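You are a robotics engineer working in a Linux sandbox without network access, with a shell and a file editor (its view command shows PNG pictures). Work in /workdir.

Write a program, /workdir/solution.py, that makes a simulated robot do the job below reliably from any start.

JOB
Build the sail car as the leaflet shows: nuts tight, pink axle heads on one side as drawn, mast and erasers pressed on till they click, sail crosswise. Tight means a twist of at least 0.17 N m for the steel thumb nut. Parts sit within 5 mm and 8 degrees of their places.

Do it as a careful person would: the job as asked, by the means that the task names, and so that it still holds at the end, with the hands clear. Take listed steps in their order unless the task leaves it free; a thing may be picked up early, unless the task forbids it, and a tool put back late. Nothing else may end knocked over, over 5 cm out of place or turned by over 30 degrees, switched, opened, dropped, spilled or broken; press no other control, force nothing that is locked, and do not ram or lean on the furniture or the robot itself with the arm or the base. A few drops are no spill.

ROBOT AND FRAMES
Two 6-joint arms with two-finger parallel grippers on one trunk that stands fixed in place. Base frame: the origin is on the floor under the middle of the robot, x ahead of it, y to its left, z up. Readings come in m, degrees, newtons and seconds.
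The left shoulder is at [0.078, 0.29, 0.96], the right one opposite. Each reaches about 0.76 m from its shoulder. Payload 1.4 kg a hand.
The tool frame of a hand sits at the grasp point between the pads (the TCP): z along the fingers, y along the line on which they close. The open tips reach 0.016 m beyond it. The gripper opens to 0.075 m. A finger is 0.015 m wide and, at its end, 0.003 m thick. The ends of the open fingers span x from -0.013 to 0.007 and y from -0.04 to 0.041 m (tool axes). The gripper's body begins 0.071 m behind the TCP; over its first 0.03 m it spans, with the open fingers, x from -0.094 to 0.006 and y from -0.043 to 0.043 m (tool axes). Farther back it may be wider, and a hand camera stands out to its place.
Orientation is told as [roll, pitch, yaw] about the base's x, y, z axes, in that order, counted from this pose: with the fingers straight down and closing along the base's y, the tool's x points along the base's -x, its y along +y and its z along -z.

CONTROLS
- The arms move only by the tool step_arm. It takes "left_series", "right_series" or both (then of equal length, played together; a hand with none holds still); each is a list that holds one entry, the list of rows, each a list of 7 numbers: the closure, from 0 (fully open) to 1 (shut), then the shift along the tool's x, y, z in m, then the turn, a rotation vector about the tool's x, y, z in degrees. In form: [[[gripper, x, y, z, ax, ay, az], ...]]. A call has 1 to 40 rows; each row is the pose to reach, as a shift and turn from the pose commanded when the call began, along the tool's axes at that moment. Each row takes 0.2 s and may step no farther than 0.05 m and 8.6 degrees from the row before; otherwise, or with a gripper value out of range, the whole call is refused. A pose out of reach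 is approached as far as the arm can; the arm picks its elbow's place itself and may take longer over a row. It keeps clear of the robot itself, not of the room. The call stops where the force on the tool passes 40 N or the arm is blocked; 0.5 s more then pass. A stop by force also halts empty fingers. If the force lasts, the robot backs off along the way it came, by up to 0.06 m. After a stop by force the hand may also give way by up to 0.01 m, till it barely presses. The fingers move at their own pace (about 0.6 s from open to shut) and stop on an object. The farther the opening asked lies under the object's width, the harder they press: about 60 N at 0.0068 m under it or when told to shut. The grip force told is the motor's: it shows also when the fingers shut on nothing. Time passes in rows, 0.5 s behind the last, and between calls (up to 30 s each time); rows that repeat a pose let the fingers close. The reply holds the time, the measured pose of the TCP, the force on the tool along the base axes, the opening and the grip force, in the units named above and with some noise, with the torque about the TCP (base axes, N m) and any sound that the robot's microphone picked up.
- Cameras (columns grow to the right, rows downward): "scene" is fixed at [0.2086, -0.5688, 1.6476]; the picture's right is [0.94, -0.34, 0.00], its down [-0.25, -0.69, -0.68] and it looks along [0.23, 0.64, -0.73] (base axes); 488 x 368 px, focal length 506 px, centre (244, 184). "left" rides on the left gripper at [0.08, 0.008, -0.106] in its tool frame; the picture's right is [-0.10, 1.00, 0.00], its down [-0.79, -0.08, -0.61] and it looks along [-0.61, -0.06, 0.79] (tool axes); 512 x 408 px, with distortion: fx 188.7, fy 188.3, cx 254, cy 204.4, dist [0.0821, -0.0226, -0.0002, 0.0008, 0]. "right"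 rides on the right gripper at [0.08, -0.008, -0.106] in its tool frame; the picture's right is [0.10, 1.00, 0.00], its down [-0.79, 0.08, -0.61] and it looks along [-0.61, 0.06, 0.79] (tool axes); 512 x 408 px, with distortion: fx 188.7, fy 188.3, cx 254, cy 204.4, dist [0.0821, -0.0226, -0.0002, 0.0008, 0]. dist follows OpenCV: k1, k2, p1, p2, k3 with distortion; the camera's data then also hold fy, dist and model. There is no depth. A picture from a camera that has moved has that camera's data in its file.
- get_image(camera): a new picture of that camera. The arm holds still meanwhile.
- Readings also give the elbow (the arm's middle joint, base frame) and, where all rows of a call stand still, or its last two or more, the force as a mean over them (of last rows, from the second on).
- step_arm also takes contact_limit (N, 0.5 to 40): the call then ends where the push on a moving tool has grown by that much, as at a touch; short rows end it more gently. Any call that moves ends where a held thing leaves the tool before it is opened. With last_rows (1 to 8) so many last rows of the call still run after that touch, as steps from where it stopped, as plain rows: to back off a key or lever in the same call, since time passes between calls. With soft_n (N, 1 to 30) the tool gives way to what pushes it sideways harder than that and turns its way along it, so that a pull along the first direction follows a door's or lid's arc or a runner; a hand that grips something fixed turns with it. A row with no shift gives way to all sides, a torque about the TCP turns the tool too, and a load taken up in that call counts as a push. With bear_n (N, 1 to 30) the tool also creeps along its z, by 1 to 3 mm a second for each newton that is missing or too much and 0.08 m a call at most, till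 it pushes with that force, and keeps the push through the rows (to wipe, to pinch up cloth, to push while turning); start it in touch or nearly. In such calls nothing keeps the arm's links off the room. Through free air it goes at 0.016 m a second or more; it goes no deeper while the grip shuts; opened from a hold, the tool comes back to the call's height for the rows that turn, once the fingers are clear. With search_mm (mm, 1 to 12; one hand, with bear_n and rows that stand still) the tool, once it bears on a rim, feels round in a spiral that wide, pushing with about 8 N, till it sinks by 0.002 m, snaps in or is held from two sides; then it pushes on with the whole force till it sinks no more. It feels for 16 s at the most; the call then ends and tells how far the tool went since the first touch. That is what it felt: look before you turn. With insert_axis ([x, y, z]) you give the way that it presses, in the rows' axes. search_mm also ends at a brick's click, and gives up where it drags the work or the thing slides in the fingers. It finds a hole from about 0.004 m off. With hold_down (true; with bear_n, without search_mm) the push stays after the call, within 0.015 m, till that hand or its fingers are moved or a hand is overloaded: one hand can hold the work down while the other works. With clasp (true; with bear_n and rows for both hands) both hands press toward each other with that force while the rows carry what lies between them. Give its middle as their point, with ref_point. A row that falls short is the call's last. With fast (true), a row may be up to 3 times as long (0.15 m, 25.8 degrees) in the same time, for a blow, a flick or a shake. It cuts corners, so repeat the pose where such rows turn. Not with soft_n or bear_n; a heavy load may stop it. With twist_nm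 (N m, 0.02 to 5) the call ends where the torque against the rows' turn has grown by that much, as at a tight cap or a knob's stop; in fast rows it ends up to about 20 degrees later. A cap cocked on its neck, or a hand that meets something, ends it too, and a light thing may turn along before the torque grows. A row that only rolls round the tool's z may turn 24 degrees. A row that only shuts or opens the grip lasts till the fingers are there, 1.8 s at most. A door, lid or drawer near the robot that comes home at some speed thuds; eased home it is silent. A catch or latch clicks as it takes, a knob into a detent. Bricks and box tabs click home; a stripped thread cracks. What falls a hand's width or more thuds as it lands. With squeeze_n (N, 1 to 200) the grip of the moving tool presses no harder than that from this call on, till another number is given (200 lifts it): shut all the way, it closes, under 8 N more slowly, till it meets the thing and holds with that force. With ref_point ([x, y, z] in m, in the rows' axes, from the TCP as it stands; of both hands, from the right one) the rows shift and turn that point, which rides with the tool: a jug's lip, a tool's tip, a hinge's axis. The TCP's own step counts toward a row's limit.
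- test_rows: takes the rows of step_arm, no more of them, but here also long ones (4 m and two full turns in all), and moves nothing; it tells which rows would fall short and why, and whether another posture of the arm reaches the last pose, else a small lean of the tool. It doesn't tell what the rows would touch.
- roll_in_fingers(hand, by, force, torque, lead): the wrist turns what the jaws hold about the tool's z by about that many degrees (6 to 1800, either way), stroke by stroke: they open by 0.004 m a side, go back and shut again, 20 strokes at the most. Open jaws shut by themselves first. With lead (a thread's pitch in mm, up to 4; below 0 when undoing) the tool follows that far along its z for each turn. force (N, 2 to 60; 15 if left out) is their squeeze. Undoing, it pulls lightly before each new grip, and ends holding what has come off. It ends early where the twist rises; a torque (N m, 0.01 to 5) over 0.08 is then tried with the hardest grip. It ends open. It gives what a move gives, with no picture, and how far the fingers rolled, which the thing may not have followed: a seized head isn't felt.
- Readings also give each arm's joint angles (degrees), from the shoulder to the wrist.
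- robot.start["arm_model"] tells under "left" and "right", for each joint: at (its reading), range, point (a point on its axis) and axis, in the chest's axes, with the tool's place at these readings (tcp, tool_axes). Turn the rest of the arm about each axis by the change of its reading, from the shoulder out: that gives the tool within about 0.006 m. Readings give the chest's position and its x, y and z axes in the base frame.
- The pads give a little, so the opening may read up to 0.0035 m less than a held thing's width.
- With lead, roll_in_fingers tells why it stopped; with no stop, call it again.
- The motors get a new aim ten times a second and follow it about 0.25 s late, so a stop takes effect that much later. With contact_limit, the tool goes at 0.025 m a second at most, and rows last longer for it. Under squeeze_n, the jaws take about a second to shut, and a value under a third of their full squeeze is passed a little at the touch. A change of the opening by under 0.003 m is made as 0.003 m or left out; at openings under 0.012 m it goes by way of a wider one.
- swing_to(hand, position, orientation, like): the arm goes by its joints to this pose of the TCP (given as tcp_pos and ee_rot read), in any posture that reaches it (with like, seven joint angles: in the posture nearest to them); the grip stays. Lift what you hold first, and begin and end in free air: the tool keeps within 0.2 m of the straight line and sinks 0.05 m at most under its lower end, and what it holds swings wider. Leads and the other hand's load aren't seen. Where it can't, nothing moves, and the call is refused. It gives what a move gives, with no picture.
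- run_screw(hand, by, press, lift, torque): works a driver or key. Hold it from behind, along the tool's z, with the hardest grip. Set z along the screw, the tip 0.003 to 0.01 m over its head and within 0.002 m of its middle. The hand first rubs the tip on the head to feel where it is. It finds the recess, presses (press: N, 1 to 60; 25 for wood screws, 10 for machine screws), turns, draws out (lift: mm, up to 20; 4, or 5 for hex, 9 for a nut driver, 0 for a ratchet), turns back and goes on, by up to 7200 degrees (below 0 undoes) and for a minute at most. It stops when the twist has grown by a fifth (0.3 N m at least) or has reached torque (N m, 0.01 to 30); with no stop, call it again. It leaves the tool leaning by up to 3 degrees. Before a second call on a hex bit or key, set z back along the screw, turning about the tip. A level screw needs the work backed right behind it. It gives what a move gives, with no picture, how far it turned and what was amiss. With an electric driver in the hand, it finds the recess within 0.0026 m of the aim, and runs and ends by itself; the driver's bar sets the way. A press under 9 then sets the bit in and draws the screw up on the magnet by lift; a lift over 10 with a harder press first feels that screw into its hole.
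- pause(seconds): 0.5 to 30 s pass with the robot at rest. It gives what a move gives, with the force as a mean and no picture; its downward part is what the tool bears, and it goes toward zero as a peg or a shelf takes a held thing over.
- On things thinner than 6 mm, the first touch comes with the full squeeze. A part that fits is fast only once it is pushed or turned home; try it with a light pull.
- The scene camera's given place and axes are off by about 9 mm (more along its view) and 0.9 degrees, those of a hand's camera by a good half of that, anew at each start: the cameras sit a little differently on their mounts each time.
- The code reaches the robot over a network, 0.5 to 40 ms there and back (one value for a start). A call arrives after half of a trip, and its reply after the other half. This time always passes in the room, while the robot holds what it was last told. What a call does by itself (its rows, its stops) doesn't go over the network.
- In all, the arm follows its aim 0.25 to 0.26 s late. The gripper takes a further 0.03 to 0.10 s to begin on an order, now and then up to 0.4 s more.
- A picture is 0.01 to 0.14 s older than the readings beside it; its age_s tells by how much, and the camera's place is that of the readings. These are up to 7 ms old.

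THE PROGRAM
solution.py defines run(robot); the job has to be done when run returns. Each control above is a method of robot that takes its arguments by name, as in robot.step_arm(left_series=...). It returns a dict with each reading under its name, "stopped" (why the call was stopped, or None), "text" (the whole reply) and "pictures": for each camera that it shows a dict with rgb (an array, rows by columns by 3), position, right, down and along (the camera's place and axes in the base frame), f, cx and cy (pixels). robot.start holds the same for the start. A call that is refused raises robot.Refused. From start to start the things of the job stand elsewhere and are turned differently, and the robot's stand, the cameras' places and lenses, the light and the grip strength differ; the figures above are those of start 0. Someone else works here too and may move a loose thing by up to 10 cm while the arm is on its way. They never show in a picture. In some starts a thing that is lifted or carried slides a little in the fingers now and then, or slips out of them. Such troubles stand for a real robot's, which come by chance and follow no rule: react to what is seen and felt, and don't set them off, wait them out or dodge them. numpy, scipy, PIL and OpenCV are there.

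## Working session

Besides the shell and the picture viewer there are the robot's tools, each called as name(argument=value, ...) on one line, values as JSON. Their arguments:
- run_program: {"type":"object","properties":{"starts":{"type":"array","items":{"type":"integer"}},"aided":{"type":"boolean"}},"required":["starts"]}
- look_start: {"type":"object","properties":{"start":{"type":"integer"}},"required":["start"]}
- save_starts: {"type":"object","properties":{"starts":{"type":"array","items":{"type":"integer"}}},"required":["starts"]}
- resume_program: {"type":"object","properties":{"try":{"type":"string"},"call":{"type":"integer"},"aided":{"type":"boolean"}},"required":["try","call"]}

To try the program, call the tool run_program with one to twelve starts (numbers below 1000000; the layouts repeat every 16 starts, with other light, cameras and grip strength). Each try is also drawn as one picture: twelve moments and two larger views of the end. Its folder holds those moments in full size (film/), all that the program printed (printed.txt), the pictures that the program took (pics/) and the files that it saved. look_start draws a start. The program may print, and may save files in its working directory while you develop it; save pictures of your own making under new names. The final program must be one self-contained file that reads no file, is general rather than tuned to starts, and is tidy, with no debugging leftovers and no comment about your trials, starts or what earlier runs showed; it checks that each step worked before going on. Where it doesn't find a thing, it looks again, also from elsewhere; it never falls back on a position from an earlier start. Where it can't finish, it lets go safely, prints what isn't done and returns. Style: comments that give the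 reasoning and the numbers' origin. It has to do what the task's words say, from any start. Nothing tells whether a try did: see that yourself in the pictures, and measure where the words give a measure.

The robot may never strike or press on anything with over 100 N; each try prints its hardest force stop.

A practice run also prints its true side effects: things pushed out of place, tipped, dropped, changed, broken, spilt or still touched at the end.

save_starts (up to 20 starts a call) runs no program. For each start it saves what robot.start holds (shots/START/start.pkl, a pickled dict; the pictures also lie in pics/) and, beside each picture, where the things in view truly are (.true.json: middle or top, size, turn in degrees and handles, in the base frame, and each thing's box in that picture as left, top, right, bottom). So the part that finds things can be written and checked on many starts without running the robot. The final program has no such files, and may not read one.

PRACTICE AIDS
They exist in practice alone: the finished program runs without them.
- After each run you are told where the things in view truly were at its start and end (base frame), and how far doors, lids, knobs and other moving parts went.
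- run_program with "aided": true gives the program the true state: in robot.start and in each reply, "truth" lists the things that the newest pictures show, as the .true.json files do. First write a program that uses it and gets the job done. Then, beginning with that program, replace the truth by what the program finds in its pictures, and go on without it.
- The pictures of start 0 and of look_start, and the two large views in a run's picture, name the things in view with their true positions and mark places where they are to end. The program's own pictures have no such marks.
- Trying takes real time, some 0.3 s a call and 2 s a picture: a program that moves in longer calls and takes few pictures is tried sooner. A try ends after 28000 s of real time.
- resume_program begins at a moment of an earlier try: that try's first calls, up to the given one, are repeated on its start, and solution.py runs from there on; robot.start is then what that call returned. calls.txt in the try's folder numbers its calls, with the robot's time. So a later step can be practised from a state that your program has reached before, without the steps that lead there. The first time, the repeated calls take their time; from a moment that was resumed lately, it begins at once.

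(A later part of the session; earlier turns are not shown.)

```bash
cd /workdir; sed -n 1,250p src/i_build.py
```

```text
# ---------------------------------------------------------------------------------------------
# Putting parts together.
# ---------------------------------------------------------------------------------------------

def hinged(thing, point, shift, tilt):
    """The covariance of a thing that may be shifted a little and tilted about a point."""
    lever = np.eye(6)
    lever[:3, 3:] = np.radians(np.cross(np.eye(3), thing.centre - point)).T
    return lever @ spread(shift, shift, shift, tilt, tilt, tilt) @ lever.T


LEAN = 10.0     # degrees


class Fitting(Handling):

    def short_of(self, arm, place, way):
        return (place[:3, 3] - arm.load.p) @ way

    def enter(self, arm, place, way, rim, lead, tolerance):
        """
        Starts the load into or onto its mate. `rim` mm before its place it could be stopped by the mate's rim;
        its point `lead` comes first. It is tried lightly, and again a little aside, till it passes the rim.
        """
        for attempt in range(8):
            if arm.engaged:
                return
            aside = np.cross(way, self.random.normal(size=3)) * tolerance * min(attempt, 6) / 4
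            hover = shifted(place, aside - (rim + 2.5) * way)
            self.glide(arm, self.tool_for(arm, shifted(hover, -0.5 * way)), 9, free=not attempt)
            if attempt:
                self.check_hold(arm)
            self.home_in(arm, self.tool_for(arm, hover), apply(arm.hold, lead), tolerance, way, 4)
            self.glide(arm, self.tool_for(arm, shifted(hover, 9 * way)), 5, free=False)
            arm.engaged = self.short_of(arm, place, way) < rim - 2.5
        if not arm.engaged:
            self.glide(arm, self.tool_for(arm, shifted(place, -(rim + 10) * way)), 9, free=False)
            raise Trouble('the %s does not go in' % arm.load.name)

    def feed(self, arm, place, way, stride, most):
        """
        Slides the load toward its place, and returns the mm left. A stride that is held up bends the soft arm
        aside; so strides are short, and a load that sticks is pushed straight on, with `most` N at the most.
        """
        left, force = self.short_of(arm, place, way), 0
        while left > 1.5 and force <= most:
            before, step = left, min(left + 2.5, 5 if force else stride)
            self.glide(arm, self.tool_for(arm, shifted(place, (step - left) * way)), 8, False, force * way)
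            left = self.short_of(arm, place, way)
            force = force + 2 if before - left < step / 3 else max(force - 2 * (before - left > step), 0)
        return left

    def slide_home(self, arm, place, way, rim, stride, most, enough=2.0):
        """Feeds the load; where it catches, it is drawn back, though not off its mate, and tried a little aside."""
        for attempt in range(6):
            aside = np.cross(way, self.random.normal(size=3)) * min(attempt, 3) / 2
            left = self.feed(arm, shifted(place, aside), way, stride, most)
            if left < enough:
                return
            self.glide(arm, self.tool_for(arm, shifted(place, -min(left + 6 + 6 * attempt, rim - 4) * way)), 8, free=False)
        raise Trouble('the %s sticks on its way' % arm.load.name)

    def lean(self, pushes):
        """Plays rows of (place, force) for each arm: its load is taken to that place and pushes with that force."""
        series = {}
        for arm, rows in pushes.items():
            postures = [arm.flaws.joints(self.tool_for(arm, place)) for place, _ in rows]
            series[arm] = [q + arm.droop + arm.strain(q, force, arm.hold[:3, 3]) for q, (_, force) in zip(postures, rows)]
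        self.send(series)

    def press(self, arm, place, way, backing=None):
        """
        Presses harder each time, and tells whether it has clicked. backing: the place of the other hand's load,
        which pushes back 4 N harder. A call ends as blocked if the tool is left 0.1 m short of its aim, or ever
        0.2 m, and the soft arm needs up to 9 mm a newton: so each press eases off again within its call.
        """
        clicks, pushers = self.clicks, {arm: (place, way, 0)}
        if backing is not None:
            pushers[self.other(arm)] = backing, -way, 4
        most = min(190 / np.linalg.norm(jacobian(each.q, each.side)[:3] @ each.strain(each.q, way, each.hold[:3, 3])) - more
                   for each, (_, _, more) in pushers.items())
        for peak in np.minimum((13, 18, 23, 28), most):
            shares = np.r_[np.linspace(0, 1, int(peak / 2.5))[1:], np.ones(5), np.linspace(1, 0.05, int(peak / 2.5))]
            now = {each: shifted(T, -self.short_of(each, T, d) * d) for each, (T, d, _) in pushers.items()}
            self.lean({each: [(now[each], share * (peak + more) * d) for share in shares] for each, (_, d, more) in pushers.items()})
            if self.clicks > clicks:
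                return True
        return False

    def hook_in(self, arm, place, rim, toward):
        """
        The mast's flat foot has 0.4 mm of play, less than the arm can aim. Leaning toward a side, its low edge
        dips into the hole from 3 mm off, and is centred as it is slid against that side. Then it is set upright.
        """
        for attempt in range(8):
            if arm.engaged:
                return
            aside = np.cross(Z, toward) * (0, 0, 1, -1, 0, 2, -2, 0)[attempt]
            def at(ahead, up, lean):
                foot = shifted(place, aside + ahead * toward + (rim + up) * Z)
                return turned(foot, lean * np.cross(Z, toward), foot[:3, 3])
            self.glide(arm, self.tool_for(arm, at(-2.5, 5, LEAN)), 9, free=not attempt)
            self.check_hold(arm)
            self.home_in(arm, self.tool_for(arm, at(-2.5, 3.5, LEAN)), arm.hold[:3, 3], 0.7, toward, 4)
            rows = [(at(-2.5, up, LEAN), 0 * Z) for up in (2, 0.5)] + [(at(-2.5, 0, LEAN), -2 * Z)] * 2
            rows += [(at(ahead, -1, LEAN), 0.2 * (ahead + 3) * toward - 2.5 * Z) for ahead in (-1.5, -0.5, 0.5, 1.5, 2.5, 2.5)]
            rows += [(at(0, -2, share * LEAN), share * toward - 3 * Z) for share in (0.8, 0.6, 0.4, 0.2, 0, 0)]
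            self.lean({arm: rows})
            arm.engaged = self.short_of(arm, place, -Z) < rim - 4
        if not arm.engaged:
            self.glide(arm, shifted(arm.T, 10 * Z), 9, free=False)
            raise Trouble('the mast does not go into its hole')

    def confirm(self, arm, part, place, within=3.0):
        """Looks whether a part that has been let go sits in its place."""
        part.T, part.doubt = place, spread(1, 1, 1, 1.5, 1.5, 1.5)
        if not self.scan(arm, part, spread(1.5, 1.5, 1.5, 2, 2, 2), spread(4, 4, 4, 6, 6, 6)):
            part.lose()
            raise Trouble('the %s has not stayed in its place' % part.name)
        miss = offset(place, part.T)
        part.fitted = np.linalg.norm(miss[:3]) < within and np.linalg.norm(miss[3:5 if part.round else 6]) < 5
        if not part.fitted:
            raise Trouble('the %s sits %.0f mm off' % (part.name, np.linalg.norm(miss[:3])))


# ---------------------------------------------------------------------------------------------
# Screwing a nut down. The thread rises 1 mm a turn, and the nut has six turns to go.
# ---------------------------------------------------------------------------------------------

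NUT_SEAT = DECK_TOP + NUT_HEIGHT / 2        # the height of a seated nut's middle
NUT_OPEN, NUT_LIGHT = 36.0, 21.8            # openings: 6 mm clear on each side, and a squeeze of about 15 N
TIGHT, TIGHT_ENOUGH = 0.33, 0.25            # N m: the 0.17 asked for, with room for the joints' friction


class Screwing(Fitting):

    def around(self, nut, pitch, yaws):
        """Tool poses with the nut's head in the middle of the pads and the fingertips clear of the deck."""
        R = spin(1, -pitch) @ DOWN
        T = pose(2 * Z - R @ [-1.5, 0, TIP - 7.5], R)
        T[2, 3] += max(0, DECK_TOP + 1.7 - nut.p[2] - apply(T, TIP_CORNERS * [1, 0, 1])[:, 2].min())
        return np.array([pose(nut.p, spin(2, yaw)) @ T for yaw in yaws])

    def best_stroke(self, nut):
        """The arm, the tool's pitch and the yaws (10 degrees apart, clockwise) of the longest easy stroke."""
        strokes, yaws = [], np.arange(720, 0, -10)
        for arm, pitch in itertools.product(self.arms, range(0, 41, 5)):
            cost, q = arm.unease(self.around(nut, pitch, yaws))
            first = 0
            for i in range(1, len(yaws)):
                if cost[i] > 4 or cost[i - 1] > 4 or np.abs(q[i] - q[i - 1]).max() > 16:
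                    first = i
                strokes.append((10 * (i - first) - 2 * pitch - 5 * cost[first:i + 1].mean(), arm, pitch, slice(first, i + 1)))
        checked = {}
        for _, arm, pitch, span in sorted(strokes, key=lambda stroke: -stroke[0]):
            if len(yaws[span]) < 6:
                break
            things = self.standing([nut, self.deck]) + self.other(arm).show(PARKED)
            for yaw, T in zip(yaws[span] % 360, self.around(nut, pitch, yaws[span])):
                if (arm, pitch, yaw) not in checked:
                    arm.show(arm.flaws.joints(T), T, NUT_OPEN)
                    checked[arm, pitch, yaw] = (clearance(arm.fingers, things, 3) >= 3
                                                and clearance([arm.palm] + arm.links, things, 15) >= 15)
                if not checked[arm, pitch, yaw]:
                    break
            else:
                for each in self.arms:
                    each.show()
                return arm, pitch, yaws[span]
        raise NoWay('no hand can turn the nut')

    def sweep(self, arm, opening, poses, **options):
        """Gives the fingers two rows to get to the opening, and swings the tool through the poses."""
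        arm.opening = opening
        corners = [arm.aim] + [arm.flaws.joints(T) + arm.droop for T in poses]
        self.send({arm: [arm.aim] * 2 + arm.paced(corners, 45, 22)}, fast=True, **options)

    def twist(self, arm, nut):
        """The clockwise twist on the nut, from how far the joints trail; each is in doubt by its friction."""
        J = jacobian(arm.flaws.bent(arm.q), arm.side, apply(inv(arm.T), nut.p)).T * np.r_[[0.001 * np.degrees(1)] * 3, [1] * 3]
        lag = arm.aim - arm.droop - arm.q
        lag[5] -= np.clip(lag[5], -FRICTION[5], FRICTION[5])
        doubt = np.radians([0.4, 0.4, 0.4, 0.3, 0.3, 0.1]) * STIFFNESS
        loads = spread(2, 2, 4, 0.1, 0.1, 1)        # what forces and torques the pads can pass on
        return -(loads @ J.T @ np.linalg.solve(J @ loads @ J.T + spread(*doubt), np.radians(lag) * STIFFNESS))[5]

    def tighten(self, arm, nut, pitch, yaw):
        """
        Turns on in small steps with the hardest grip, and returns the greatest twist. The pads slip on the steel
        till they bear on its corners, which are 30 degrees apart.
        """
        poses = self.around(nut, pitch, yaw - np.arange(0, 46, 2.5))
        self.sweep(arm, NUT_OPEN, poses[:1])
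        self.home_in(arm, poses[0], apply(inv(poses[0]), nut.p), 0.8, tries=4)
        self.grip(arm, 0, 200)
        lead, most = arm.aim - arm.flaws.joints(poses[0]), 0
        for T in poses[1:]:
            self.send({arm: [arm.flaws.joints(T) + lead]})
            if abs(apply(inv(arm.T), nut.p)[0] - apply(inv(T), nut.p)[0]) > 3 or arm.gap < 21:
                break       # the pads are rolling off
            most = max(most, self.twist(arm, nut))
            if most > TIGHT:
                break
        self.relax(arm)
        self.grip(arm, NUT_OPEN)
        return most

    def screw_down(self, nut):
        arm, pitch, yaws = self.best_stroke(nut)
        middle, twists = len(yaws) // 2 - 2, []
        self.park(self.other(arm))
        arm.opening, start = NUT_OPEN, self.around(nut, pitch, yaws[:1])[0]
        self.travel(arm, backed_off(start, 25))
        for _ in range(8):
            if not self.look([arm], {nut: spread(0.4, 0.4, 1.5, 0.5, 0.5, 0.5)})[nut]:
                nut.lose()
                raise Trouble('the nut is not on its stud')
            nut.T = pose(nut.p)
            if nut.p[2] > NUT_SEAT + 1.3 or twists and twists[-1] < 0.12:
                # The picture tells the height to half a turn; at the seat the light grip just slips.
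                left = np.clip(360 * (nut.p[2] - NUT_SEAT - 0.4), 100, 1200)
                for _ in range(int(np.ceil(left / (yaws[0] - yaws[-1])))):
                    self.sweep(arm, NUT_OPEN, self.around(nut, pitch, self.way_back(arm, nut, pitch, yaws, 0)), squeeze_n=200.0)
                    self.sweep(arm, NUT_LIGHT, self.around(nut, pitch, yaws))
                    nut.T = pose(nut.p - Z * np.clip((yaws[0] - yaws[-1]) / 360, 0, nut.p[2] - NUT_SEAT))
                twists.append(0.12)
                self.grip(arm, NUT_OPEN)
                continue
            self.sweep(arm, NUT_OPEN, self.around(nut, pitch, self.way_back(arm, nut, pitch, yaws, middle)))
            twists.append(self.tighten(arm, nut, pitch, yaws[middle]))
            if twists[-1] > TIGHT or sum(twist > TIGHT_ENOUGH for twist in twists) > 1:
                self.glide(arm, backed_off(arm.T, 35), 12)
                nut.tight = True
                return
        raise Trouble('a nut does not come tight')

    def way_back(self, arm, nut, pitch, yaws, to):
        """The stroke's yaws from the hand's present one to number `to`."""
        now = np.argmin([np.linalg.norm(turn_of(T @ inv(arm.T))) for T in self.around(nut, pitch, yaws)])
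        return yaws[np.linspace(now, to, abs(to - now) + 1).round().astype(int)]


# ---------------------------------------------------------------------------------------------
# The leaflet's steps. The chassis (step 1) lies in its cradle.
# ---------------------------------------------------------------------------------------------

AXLE_HEIGHT = 26.2                                  # an axle lies in its groove, 11 mm high, under the deck
HEAD_END = WHEEL_Y + HUB_HALF + HEAD_LENGTH         # an axle's head lies against the left wheel's hub
```

```bash
cd /workdir; sed -n 250,480p src/i_build.py; cat dev/full.py dev/dbg.py dev/rec.py mk.sh
```

```text
HEAD_END = WHEEL_Y + HUB_HALF + HEAD_LENGTH         # an axle's head lies against the left wheel's hub
SOCKET = 27.0                                       # so deep a pencil's point goes into an eraser
MAST_FOOT = 17.0
GOES = 5


class Building(Screwing):

    def on_car(self, p, axis=Z):
        return self.chassis.T @ along(np.array(p, float), axis)

    def on_mast(self, height, yaw=0):
        """A pose on the mast, turned so far from the car's own heading."""
        return pose(self.mast.at(height), turn(swing(Z, self.mast.axis)) @ self.chassis.T[:3, :3] @ spin(2, yaw))

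    def regrip(self, part, place, way, arms):
        """Takes a part where it sits on its mate, so as to move it to `place`. Returns the arm."""
        plan = self.match(None, [Stay(arm, part, [part.T, part.nearest(place)], way) for arm in arms])
        if not plan:
            raise NoWay('no hand can take the %s where it sits' % part.name)
        self.take(plan)
        plan.arm.engaged = True
        return plan.arm

    def begun(self, part, place, way, rim):
        """Whether an earlier go has left the part on its mate, past the rim."""
        if self.holder(part):
            return False
        self.seek(part)
        rest = place[:3, 3] - part.p
        return np.linalg.norm(np.cross(rest, way)) < 6 and rest @ way < rim - 2.5 and angle(part.axis, part.nearest(place)[:3, 2]) < 20

    def approach(self, part, seat, way, rim, lead, mates, pressed=False, arms=None):
        """Brings the part `lead` mm before the rim of its seat(). Returns the arm, and the seat as the part is held."""
        arms = arms or self.arms
        if self.begun(part, seat(), way, rim):
            arm = self.regrip(part, seat(), way if pressed else None, arms)
        else:
            route = [shifted(seat(), -(rim + lead) * way), seat()]
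            arm = self.bring(part, [Stay(arm, part, route, way if pressed else None) for arm in arms], mates).arm
        return arm, part.nearest(seat())

    def clicked(self, part, heard):
        """A part that hasn't clicked is taken anew and pressed again; the third time it has to do as it is."""
        part.presses += 1
        if not heard and part.presses < 3:
            raise Trouble('the %s has not clicked' % part.name)
        if not heard:
            print('The %s sits in its place, but no click was heard.' % part.name)

    def fit_deck(self):
        seat, rim = partial(self.on_car, (0, 0, DECK_TOP - 4)), STUD_TOP - CHASSIS_TOP
        arm, place = self.approach(self.deck, seat, -Z, rim, 6, {self.chassis: CRADLED})
        self.enter(arm, place, -Z, rim, 0 * Z, 0.8)
        self.slide_home(arm, place, -Z, rim, 16, 2)
        self.let_go(arm)
        self.confirm(arm, self.deck, place)

    def fit_nut(self, x):
        seat = partial(self.on_car, (x, 0, NUT_SEAT + 6))
        loose = [nut for nut in self.nuts if not nut.tight]
        nut = next((nut for nut in loose if self.holder(nut) or self.begun(nut, seat(), -Z, 6)), min(loose, key=lambda nut: nut.p[0]))
        if not self.begun(nut, seat(), -Z, 6):
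            arm, place = self.approach(nut, seat, -Z, 6, 7, {self.chassis: CRADLED})
            self.enter(arm, place, -Z, 6, -7 * Z, 0.6)
            self.let_go(arm)
            self.confirm(arm, nut, place)
        self.screw_down(nut)

    def clear_lanes(self):
        """The mast's eraser may lie where the wheels, axles and hub erasers go."""
        if self.holder(self.cap):
            self.put_down(self.holder(self.cap))
        self.seek(self.cap)
        if in_lanes(apply(self.cap.T, self.cap.wire)).any():
            top = self.on_car((MAST_X, 0, MAST_FOOT + MAST_LENGTH - SOCKET))
            plan = self.detour(self.cap, self.stays(self.cap, [shifted(top, (SOCKET + 10) * Z), top], -Z))
            if plan:
                self.go_round(plan)

    def fit_wheel(self, wheel, x, side):
        # The hub passes the chassis by 1.7 mm and the tyre its frame by 2.4 mm.
        seat, rim = partial(along, (x, side * (WHEEL_Y + 0.3), WHEEL_RADIUS), Y), 16
        arm, place = self.approach(wheel, seat, -Z, rim, 7, {})
        self.enter(arm, place, -Z, rim, 0 * Z, 1.0)
        self.slide_home(arm, place, -Z, rim, 12, 0)
        self.let_go(arm)
        self.confirm(arm, wheel, place, 3.5)

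    def fit_axle(self, axle, x):
        # With its head a little high, the tip runs along the groove's floor, level with the far wheel's bore.
        seat, rim = partial(self.on_car, (x, HEAD_END, AXLE_HEIGHT + 0.5), (0, -1, -0.007)), AXLE_LENGTH - HEAD_LENGTH
        arm, place = self.approach(axle, seat, -Y, rim, 12, {self.chassis: CRADLED})
        self.enter(arm, place, place[:3, 2], rim, AXLE_LENGTH * Z, 1.5)
        self.slide_home(arm, place, place[:3, 2], rim, 15, 4)
        self.let_go(arm)
        self.confirm(arm, axle, place)

    def fit_hub(self, hub, axle):
        seat, clicks = lambda: axle.T @ pose((AXLE_LENGTH - SOCKET) * Z), self.clicks
        arm, place = self.approach(hub, seat, -axle.axis, SOCKET, 12, {}, True, [self.right])
        self.regrip(axle, axle.T, axle.axis, [self.left])
        home, way = axle.T, -place[:3, 2]
        self.enter(arm, place, way, SOCKET, 0 * Z, 1.2)
        self.slide_home(arm, place, way, SOCKET, 8, 2, 8)
        self.press(arm, place, way, home)
        self.let_go(arm)
        self.let_go(self.left)
        self.confirm(self.left, axle, home)
        self.confirm(arm, hub, place)
        self.clicked(hub, self.clicks > clicks)

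    def fit_mast(self):
        seat, rim, goals, clicks = partial(self.on_car, (MAST_X, 0, MAST_FOOT)), CHASSIS_TOP - MAST_FOOT, [], self.clicks
        if self.begun(self.mast, seat(), -Z, rim):
            arm = self.regrip(self.mast, seat(), -Z, self.arms)
        else:
            for arm, side in itertools.product(self.arms, (1, -1)):
                toward = side * unit((seat()[:3, 3] - apply(arm.flaws.base, ROOT * [1, arm.side, 1])) * [1, 1, 0])
                above = shifted(seat(), (rim + 8) * Z)
                goals.append(Stay(arm, self.mast, [turned(above, LEAN * np.cross(Z, toward), above[:3, 3]), seat()], -Z))
            plan = self.bring(self.mast, goals, {self.chassis: CRADLED})
            arm = plan.arm
            self.hook_in(arm, self.mast.nearest(seat()), rim, unit(plan.places[0][:3, 2] * [1, 1, 0]))
        place = self.mast.nearest(seat())
        self.feed(arm, place, -Z, 8, 2)
        self.press(arm, place, -Z)
        self.let_go(arm)
        self.confirm(arm, self.mast, place)
        self.clicked(self.mast, self.clicks > clicks)

    def fit_sail(self):
        """High over the mast the arms reach only straight ahead, so the sail may have to go on askew."""
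        sail, rim, goals = self.sail, MAST_LENGTH - COLLAR_TOP, []
        if self.begun(sail, self.on_mast(COLLAR_TOP), -self.mast.axis, rim):
            yaw = offset(self.on_mast(0), sail.T)[5]
            arm, end = self.regrip(sail, self.on_mast(COLLAR_TOP, yaw), None, self.arms), sail.T
            yaw = offset(self.on_mast(0), sail.T)[5]
        else:
            for yaw in range(-60, 61, 20):
                route = [self.on_mast(MAST_LENGTH + 12, yaw), self.on_mast(COLLAR_TOP, yaw)]
                goals += self.stays(sail, route, extra=6) + self.stays(sail, route + [self.on_mast(COLLAR_TOP)], extra=abs(yaw) / 60)
            plan = self.bring(sail, goals, {self.mast: hinged(self.mast, self.mast.p, 0.3, 0.5)})
            arm, yaw, end = plan.arm, offset(self.on_mast(0), plan.places[0])[5], plan.places[-1]
        self.enter(arm, self.on_mast(COLLAR_TOP, yaw), -self.mast.axis, rim, 0 * Z, 1.2)
        self.slide_home(arm, self.on_mast(COLLAR_TOP, yaw), -self.mast.axis, rim, 16, 2)
        self.swivel(arm, end)

    def swivel(self, arm, T):
        """Turns the sail on the mast till it stands as in pose T, and lets it go."""
        place = self.on_mast(COLLAR_TOP, offset(self.on_mast(0), T)[5])
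        self.glide(arm, self.tool_for(arm, place), free=False)
        self.let_go(arm)
        self.confirm(arm, self.sail, place)

    def square_sail(self):
        for _ in range(4):
            yaw = (offset(self.on_mast(0), self.sail.T)[5] + 90) % 180 - 90
            if abs(yaw) < 3:
                return
            goals = [goal for end in (0, 180 * np.sign(yaw)) for goal in self.stays(
                self.sail, [self.on_mast(COLLAR_TOP, each) for each in np.linspace(yaw, end, 4)])]
            plan = self.match(self.stays(self.sail, [self.sail.T]), goals)
            if not plan:
                raise NoWay('no hand can turn the sail')
            self.take(plan)
            plan.arm.engaged = True
            self.swivel(plan.arm, plan.places[-1])
        raise Trouble('the sail does not stay crosswise')

    def fit_cap(self):
        seat, clicks = partial(self.on_mast, MAST_LENGTH - SOCKET), self.clicks
        arm, place = self.approach(self.cap, seat, -Z, SOCKET, 12, {self.mast: hinged(self.mast, self.mast.p, 0.3, 0.5)}, True)
        self.enter(arm, place, -self.mast.axis, SOCKET, 0 * Z, 1.2)
        self.slide_home(arm, place, -self.mast.axis, SOCKET, 8, 2, 8)
        self.press(arm, place, -self.mast.axis)
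        self.let_go(arm)
        self.confirm(arm, self.cap, place)
        self.clicked(self.cap, self.clicks > clicks)

    def steps(self):
        yield 'finding the kit', self.survey
        yield 'the deck', self.fit_deck
        for x, end in ((-STUD_X, 'rear'), (STUD_X, 'front')):
            yield 'the %s nut' % end, partial(self.fit_nut, x)
        yield 'making room', self.clear_lanes
        ends, sides = ((-AXLE_X, 'rear'), (AXLE_X, 'front')), ((1, 'left'), (-1, 'right'))
        for wheel, ((side, name), (x, end)) in zip(self.wheels, itertools.product(sides, ends[::-1])):
            yield 'the %s %s wheel' % (name, end), partial(self.fit_wheel, wheel, x, side)
        for axle, (x, end) in zip(self.axles, ends):
            yield 'the %s axle' % end, partial(self.fit_axle, axle, x)
        for hub, axle, (_, end) in zip(self.hubs[::-1], self.axles, ends):
            yield 'the %s hub eraser' % end, partial(self.fit_hub, hub, axle)
        yield 'the mast', self.fit_mast
        yield 'the sail', self.fit_sail
        yield 'the sail crosswise', self.square_sail
        yield 'the mast eraser', self.fit_cap

    def attempt(self, name, step):
        """Does a step; after a trouble it takes stock and goes on from what it finds. Tells whether it is done."""
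        for go in range(GOES):
            try:
                if go:
                    self.recover(go % 3 == 0)
                # A part whose place isn't known may be in the way.
                for part in self.parts:
                    if step != self.survey and not any(arm.load for arm in self.arms):
                        self.seek(part)
                step()
                return True
            except Trouble as trouble:
                print('At %s: %s.' % (name, trouble))
        return False

    def build(self):
        steps = list(self.steps())
        while steps and self.attempt(*steps[0]):
            steps.pop(0)
        for _ in range(3):
            try:
                self.recover(True)
                for arm in self.arms:
                    self.park(arm)
                break
            except Trouble as trouble:
                print('While clearing away: %s.' % trouble)
        print('Not done: %s.' % ', '.join(name for name, _ in steps) if steps else 'The sail car is built.')


def run(robot):
    Building(robot).build()
# The whole job with checkpoints; JOBS may limit a start to the steps whose names hold one of the words.
def run(robot):
    robot = Rec(robot)
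    try:
        c, extra = restore(Building, robot)
        words, steps, first = JOBS.get(my_start()), list(c.steps()), extra['step'] + 1 if extra else 0
        def wrapped(i, name, step):
            def go():
                dbg('=== STEP', i, name)
                step()
                tr(c, ['scene'], *[n for k, v in NAMES.items() if k in name for n in v])
                checkpoint(c, '%d' % i, step=i)
            return go
        if not extra:
            c.survey = wrapped(0, *steps[0])
        c.steps = lambda: [(name, wrapped(i, name, step) if i else c.survey) for i, (name, step) in enumerate(steps)
                           if i >= first and (not i or not words or any(w in name for w in words))]
        c.build()
        dbg('END')
    except Exception as e:
        dbg(traceback.format_exc()[-900:]); print('CRASHED', repr(e))
    finally:
        dump()
NAMES = {'deck': ['deck'], 'nut': ['nut'], 'room': ['orange'], 'wheel': ['wheel'], 'axle': ['axle', 'wheel'], 'hub': ['hub', 'axle'], 'the mast': ['mast', 'chassis'], 'sail': ['card']}
def _pt(self, o, arm, *a, **k): tr(self, [arm.name], arm.load.name.split()[0][:4], *['wheel'] * (arm.load.name == 'axle'), near=lambda p: abs(p[1]) < 170)
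_wrap(Fitting, 'press', _pt); _wrap(Fitting, 'feed', _pt)
GOES = 3
JOBS = {}

def _overlay(view, things, wanted, z=2, hand=()):
    im = cv2.resize(view.rgb.astype(np.uint8), None, fx=z, fy=z, interpolation=cv2.INTER_CUBIC)
    e = edges_of(view, things, wanted, 3)
    for p in view.project(e.points):
        q = np.rint((p+0.5)*z-0.5).astype(int); im[q[1], q[0]] = (255, 0, 0)
    return im
_N = [0]
_F = open('dbg.txt', 'w', buffering=1)
def dbg(*a): print('#%d t%.0f c%.0f' % (calls(), next(l[2]['time_s'] for l in LOG[::-1] if 'time_s' in l[2]), time.process_time()), *a, file=_F)
def calls(): return len(LOG) - 1 + BASE[0]
BASE = [0]
def r1(v): return np.round(np.asarray(v, float), 1) + 0
def _note(self, fit, views, marks, doubts):
    _N[0] += 1; s = 'L%d' % _N[0]
    for arm, v in views.items():
        s += ' %s %.2f n%d x%s' % (arm.name[0], fit.share(marks, v), sum(len(e) for e in fit.sets if e.view is v), r1(fit.x[fit.block(v)]))
        if SAVE: cv2.imwrite('look%03d%s.jpg' % (_N[0], arm.name[0]), _overlay(v, fit.things, fit.wanted)[..., ::-1], [1, 90])
    for t in doubts: s += ' | %s %.2f n%d x%s p%s z%s' % (t.name, fit.share([t]), fit.weights([t]).sum(), r1(fit.x[fit.block(t)]), r1(t.p), np.round(t.axis, 2) + 0)
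    dbg(s)
SAVE = True
Seeing.note = _note
def _wrap(cls, name, after):
    f = getattr(cls, name)
    def g(self, *a, **k):
        o = f(self, *a, **k); after(self, o, *a, **k); return o
    setattr(cls, name, g)
_M = [0]
def _n2(self, part, score, level, share, merit, fresh): _M[0] = max(_M[0], merit)
Seeing.note2 = _n2
def _hunted(self, o, view, part):
    dbg('hunt', part.name, o, '%.2f' % _M[0], *((r1(part.centre), np.round(part.axis, 2), part.sure) if o else ())); _M[0] = 0
_wrap(Seeing, 'hunt', _hunted)
def _before(cls, name, before):
    f = getattr(cls, name)
    def g(self, *a, **k):
        before(self, *a, **k); return f(self, *a, **k)
    setattr(cls, name, g)
def _taking(self, o):
    dbg('TAKE', o.part.name, o.arm.name, 'cost %.1f' % o.cost, 'z src', np.round((o.part.T @ o.like @ o.grasp)[:3, 2], 2), 'dst', np.round((o.places[-1] @ o.grasp)[:3, 2], 2), 'at', r1(o.places[-1][:3, 3]), 'g', r1(o.grasp[:3, 3]), 'q', np.round(o.arm.flaws.joints(o.places[-1] @ o.grasp)))
_before(Handling, 'take', _taking)
def _called(self, o, control, **k):
    extra = [l for l in said(o) if 'joints allow' not in l and not l.startswith(('truth', 'stops so far'))]
    if extra: dbg('   said', extra)
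_wrap(Moving, 'call', _called)
_wrap(Fitting, 'short_of', lambda self, o, arm, place, way: dbg('  short %s %.1f' % (arm.name[0], o), r1(arm.load.p - place[:3, 3]), r1(turn_of(arm.load.T @ inv(place))), 'lag', r1(arm.aim - arm.q), 'gap %.1f' % arm.gap))
_wrap(Screwing, 'twist', lambda self, o, arm, nut: dbg('  twist %.2f' % o, 'lag', np.round(arm.aim - arm.q, 2), r1(apply(inv(arm.T), nut.p)), 'gap %.1f' % arm.gap))
_wrap(Screwing, 'sweep', lambda self, o, arm, opening, poses, **k: dbg('  sweep', opening, len(poses), r1(offset(poses[-1], arm.T)), 'gap %.1f' % arm.gap))
_wrap(Screwing, 'best_stroke', lambda self, o, nut: dbg('stroke', o[0].name, o[1], o[2][[0, -1]]))
_wrap(Fitting, 'press', lambda self, o, *a: dbg('pressed', o))
def _ti(self, *a):
    Exception.__init__(self, *a); dbg('!!!', type(self).__name__, str(a[0])[:200], '<'.join(f.name for f in traceback.extract_stack()[-2:-8:-1]))
import traceback
Trouble.__init__ = _ti
_wrap(Moving, 'home_in', lambda self, o, arm, T, at, *a, **k: dbg('  home', o, r1(apply(arm.T, at) - apply(T, at)), r1(turn_of(arm.T @ inv(T)))))
_wrap(Moving, 'grip', lambda self, o, arm, *a, **k: dbg('  grip', arm.name, *a, 'gap %.1f' % arm.gap))

CENTRE={0:(.498,.095),2:(.498,.095),3:(.498,.095),12:(.498,.095),1:(.498,.045),7:(.498,.045),9:(.498,.045),10:(.498,.045),4:(.498,-.005),11:(.498,-.005),5:(.448,.045),6:(.448,.095),13:(.448,.095),15:(.448,.095),8:(.448,-.005),14:(.448,.145)}
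import re
def my_start():
    m = re.findall(r'start(\d+)', os.getcwd()); return int(m[-1]) if m else None
def tr(c, cameras, *names, near=None):
    """Aided runs only: logs the truth of the named things."""
    if not AIDED[0]: return
    seen = []
    for cam in cameras:
        for t in c.robot.get_image(camera=cam).get('truth', []):
            p = (np.array(t['centre']) - np.r_[CENTRE[my_start() % 16], .751]) * 1000
            s = '%s %s y%s t%s' % (t['name'].split()[-1], np.round(p).astype(int), t.get('yaw'), t.get('tilt'))
            if any(n in t['name'] for n in names) and s not in seen and (near is None or near(p)): seen.append(s)
    dbg('   TRUTH', ' | '.join(seen))
AIDED = [False]
_ARM = ('q', 'aim', 'droop', 'opening', 'mount', 'hold', 'width', 'engaged')
_PART = ('T', 'known', 'sure', 'stored', 'doubt', 'fitted', 'tight', 'presses')
def checkpoint(c, name, **extra):
    st = dict(call=calls(), chassis=c.chassis.T, parts=[{k: getattr(p, k) for k in _PART} for p in c.parts], extra=extra,
              arms=[dict({k: getattr(a, k, None) for k in _ARM}, flaws=dict(a.flaws.__dict__), load=c.parts.index(a.load) if a.load else None) for a in c.arms],
              start=START[0])
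    pickle.dump(st, open('cp_%s.pkl' % name, 'wb')); dbg('checkpoint', name)
START = [None]
def restore(cls, robot):
    """A fresh object, or, in a resumed try, the one of the checkpoint named in dev/resume.txt."""
    AIDED[0] = 'truth' in robot.start
    if robot.start['time_s'] < 0.5:
        START[0] = robot.start
        return cls(robot), None
    st = pickle.load(open('/workdir/' + [l for l in open('/workdir/dev/resume.txt').read().split() if 'start%d/' % my_start() in l][-1], 'rb'))
    now, robot.start = robot.start, st['start']; START[0] = st['start']; BASE[0] = st['call']
    c = cls(robot); c.chassis.T = st['chassis']
    for p, d in zip(c.parts, st['parts']): p.__dict__.update(d)
    for a, d in zip(c.arms, st['arms']):
        a.flaws.__dict__.update(d.pop('flaws')); n = d.pop('load'); a.__dict__.update(d)
        a.load = None if n is None else c.parts[n]; q = a.q; a.take(now)
        if np.abs(q - a.q).max() > 0.3: print('resume: joints differ', a.q - q)
    return c, st['extra']
def said(reply=None):
    return [l for l in (reply or LOG[-1][2])['text'].splitlines() if not l.startswith(('left_', 'right_', 'chest', 'time_s'))]

import time, pickle, os, sys
np.set_printoptions(precision=2, suppress=True, linewidth=170)
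LOG = []
class Rec:
    def __init__(s, robot): s.r = robot; s.start = robot.start; s.Refused = robot.Refused; LOG.append(('start', {}, robot.start))
    def __getattr__(s, n):
        f = getattr(s.r, n)
        def g(**k):
            o = f(**k); LOG.append((n, k, o)); return o
        return g
def dump(): pickle.dump(LOG, open('log.pkl', 'wb'))
#!/bin/bash
# usage: mk.sh [dev files...]  -> solution.py
cd /workdir; cat src/[a-i]_*.py dev/rec.py dev/dbg.py "$@" > solution.py; python -m py_compile solution.py
```

```bash
cd /workdir; ls runs; ls runs/019_start20 | head -30; grep -n "STEP\|checkpoint\|!!!" runs/019_start20/dbg.txt | cut -c1-170
```

```text
002_start10
003_start0
004_start15
005_start15
006_start15
007_start3
007_start4
008_start0
008_start13
009_start12
009_start14
009_start2
009_start5
009_start6
009_start9
010_start15
010_start4
011_start15
012_start15
013_start15
014_start16
014_start20
014_start24
014_start29
015_start24
016_start24
017_start24
018_start16
018_start24
018_start29
019_start16
019_start20
019_start24
019_start29
calls.txt
cp_0.pkl
cp_1.pkl
cp_10.pkl
cp_2.pkl
cp_3.pkl
cp_4.pkl
cp_5.pkl
cp_6.pkl
cp_7.pkl
cp_8.pkl
cp_9.pkl
dbg.txt
film
film.png
log.pkl
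look001l.jpg
look002r.jpg
look003l.jpg
look004r.jpg
look005r.jpg
look006r.jpg
look007r.jpg
look008r.jpg
look009r.jpg
look010r.jpg
look011r.jpg
look012r.jpg
look013r.jpg
look014r.jpg
1:#0 t0 c0 === STEP 0 finding the kit
8:#7 t13 c6 checkpoint 0
15:#15 t28 c12 === STEP 1 the deck
36:#41 t58 c15 checkpoint 1
37:#41 t58 c15 === STEP 2 the rear nut
144:#161 t228 c20 checkpoint 2
145:#161 t228 c20 === STEP 3 the front nut
306:#346 t463 c26 checkpoint 3
307:#346 t463 c26 === STEP 4 making room
319:#361 t483 c29 checkpoint 4
320:#361 t483 c29 === STEP 5 the left front wheel
338:#380 t502 c30 checkpoint 5
339:#380 t502 c30 === STEP 6 the left rear wheel
357:#399 t521 c32 checkpoint 6
358:#399 t521 c32 === STEP 7 the right front wheel
382:#426 t551 c34 checkpoint 7
383:#426 t551 c34 === STEP 8 the right rear wheel
401:#447 t572 c36 checkpoint 8
402:#447 t572 c36 === STEP 9 the rear axle
452:#502 t636 c37 !!! Trouble the axle sticks on its way slide_home<fit_axle<go<attempt<build<run
456:#505 t638 c38 === STEP 9 the rear axle
503:#552 t693 c39 !!! Trouble the axle sticks on its way slide_home<fit_axle<go<attempt<build<run
507:#556 t696 c39 === STEP 9 the rear axle
547:#596 t738 c40 checkpoint 9
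548:#596 t738 c40 === STEP 10 the front axle
593:#648 t795 c42 checkpoint 10
594:#648 t795 c42 === STEP 11 the rear hub eraser
603:#660 t814 c44 !!! Trouble the hub eraser is not in the hand as it was taken check_hold<bring<approach<fit_hub<go<attempt
606:#661 t814 c44 === STEP 11 the rear hub eraser
638:#688 t857 c46 !!! Trouble the hub eraser has not clicked clicked<fit_hub<go<attempt<build<run
639:#688 t857 c46 === STEP 11 the rear hub eraser
670:#716 t904 c49 !!! Trouble the hub eraser has not clicked clicked<fit_hub<go<attempt<build<run
```

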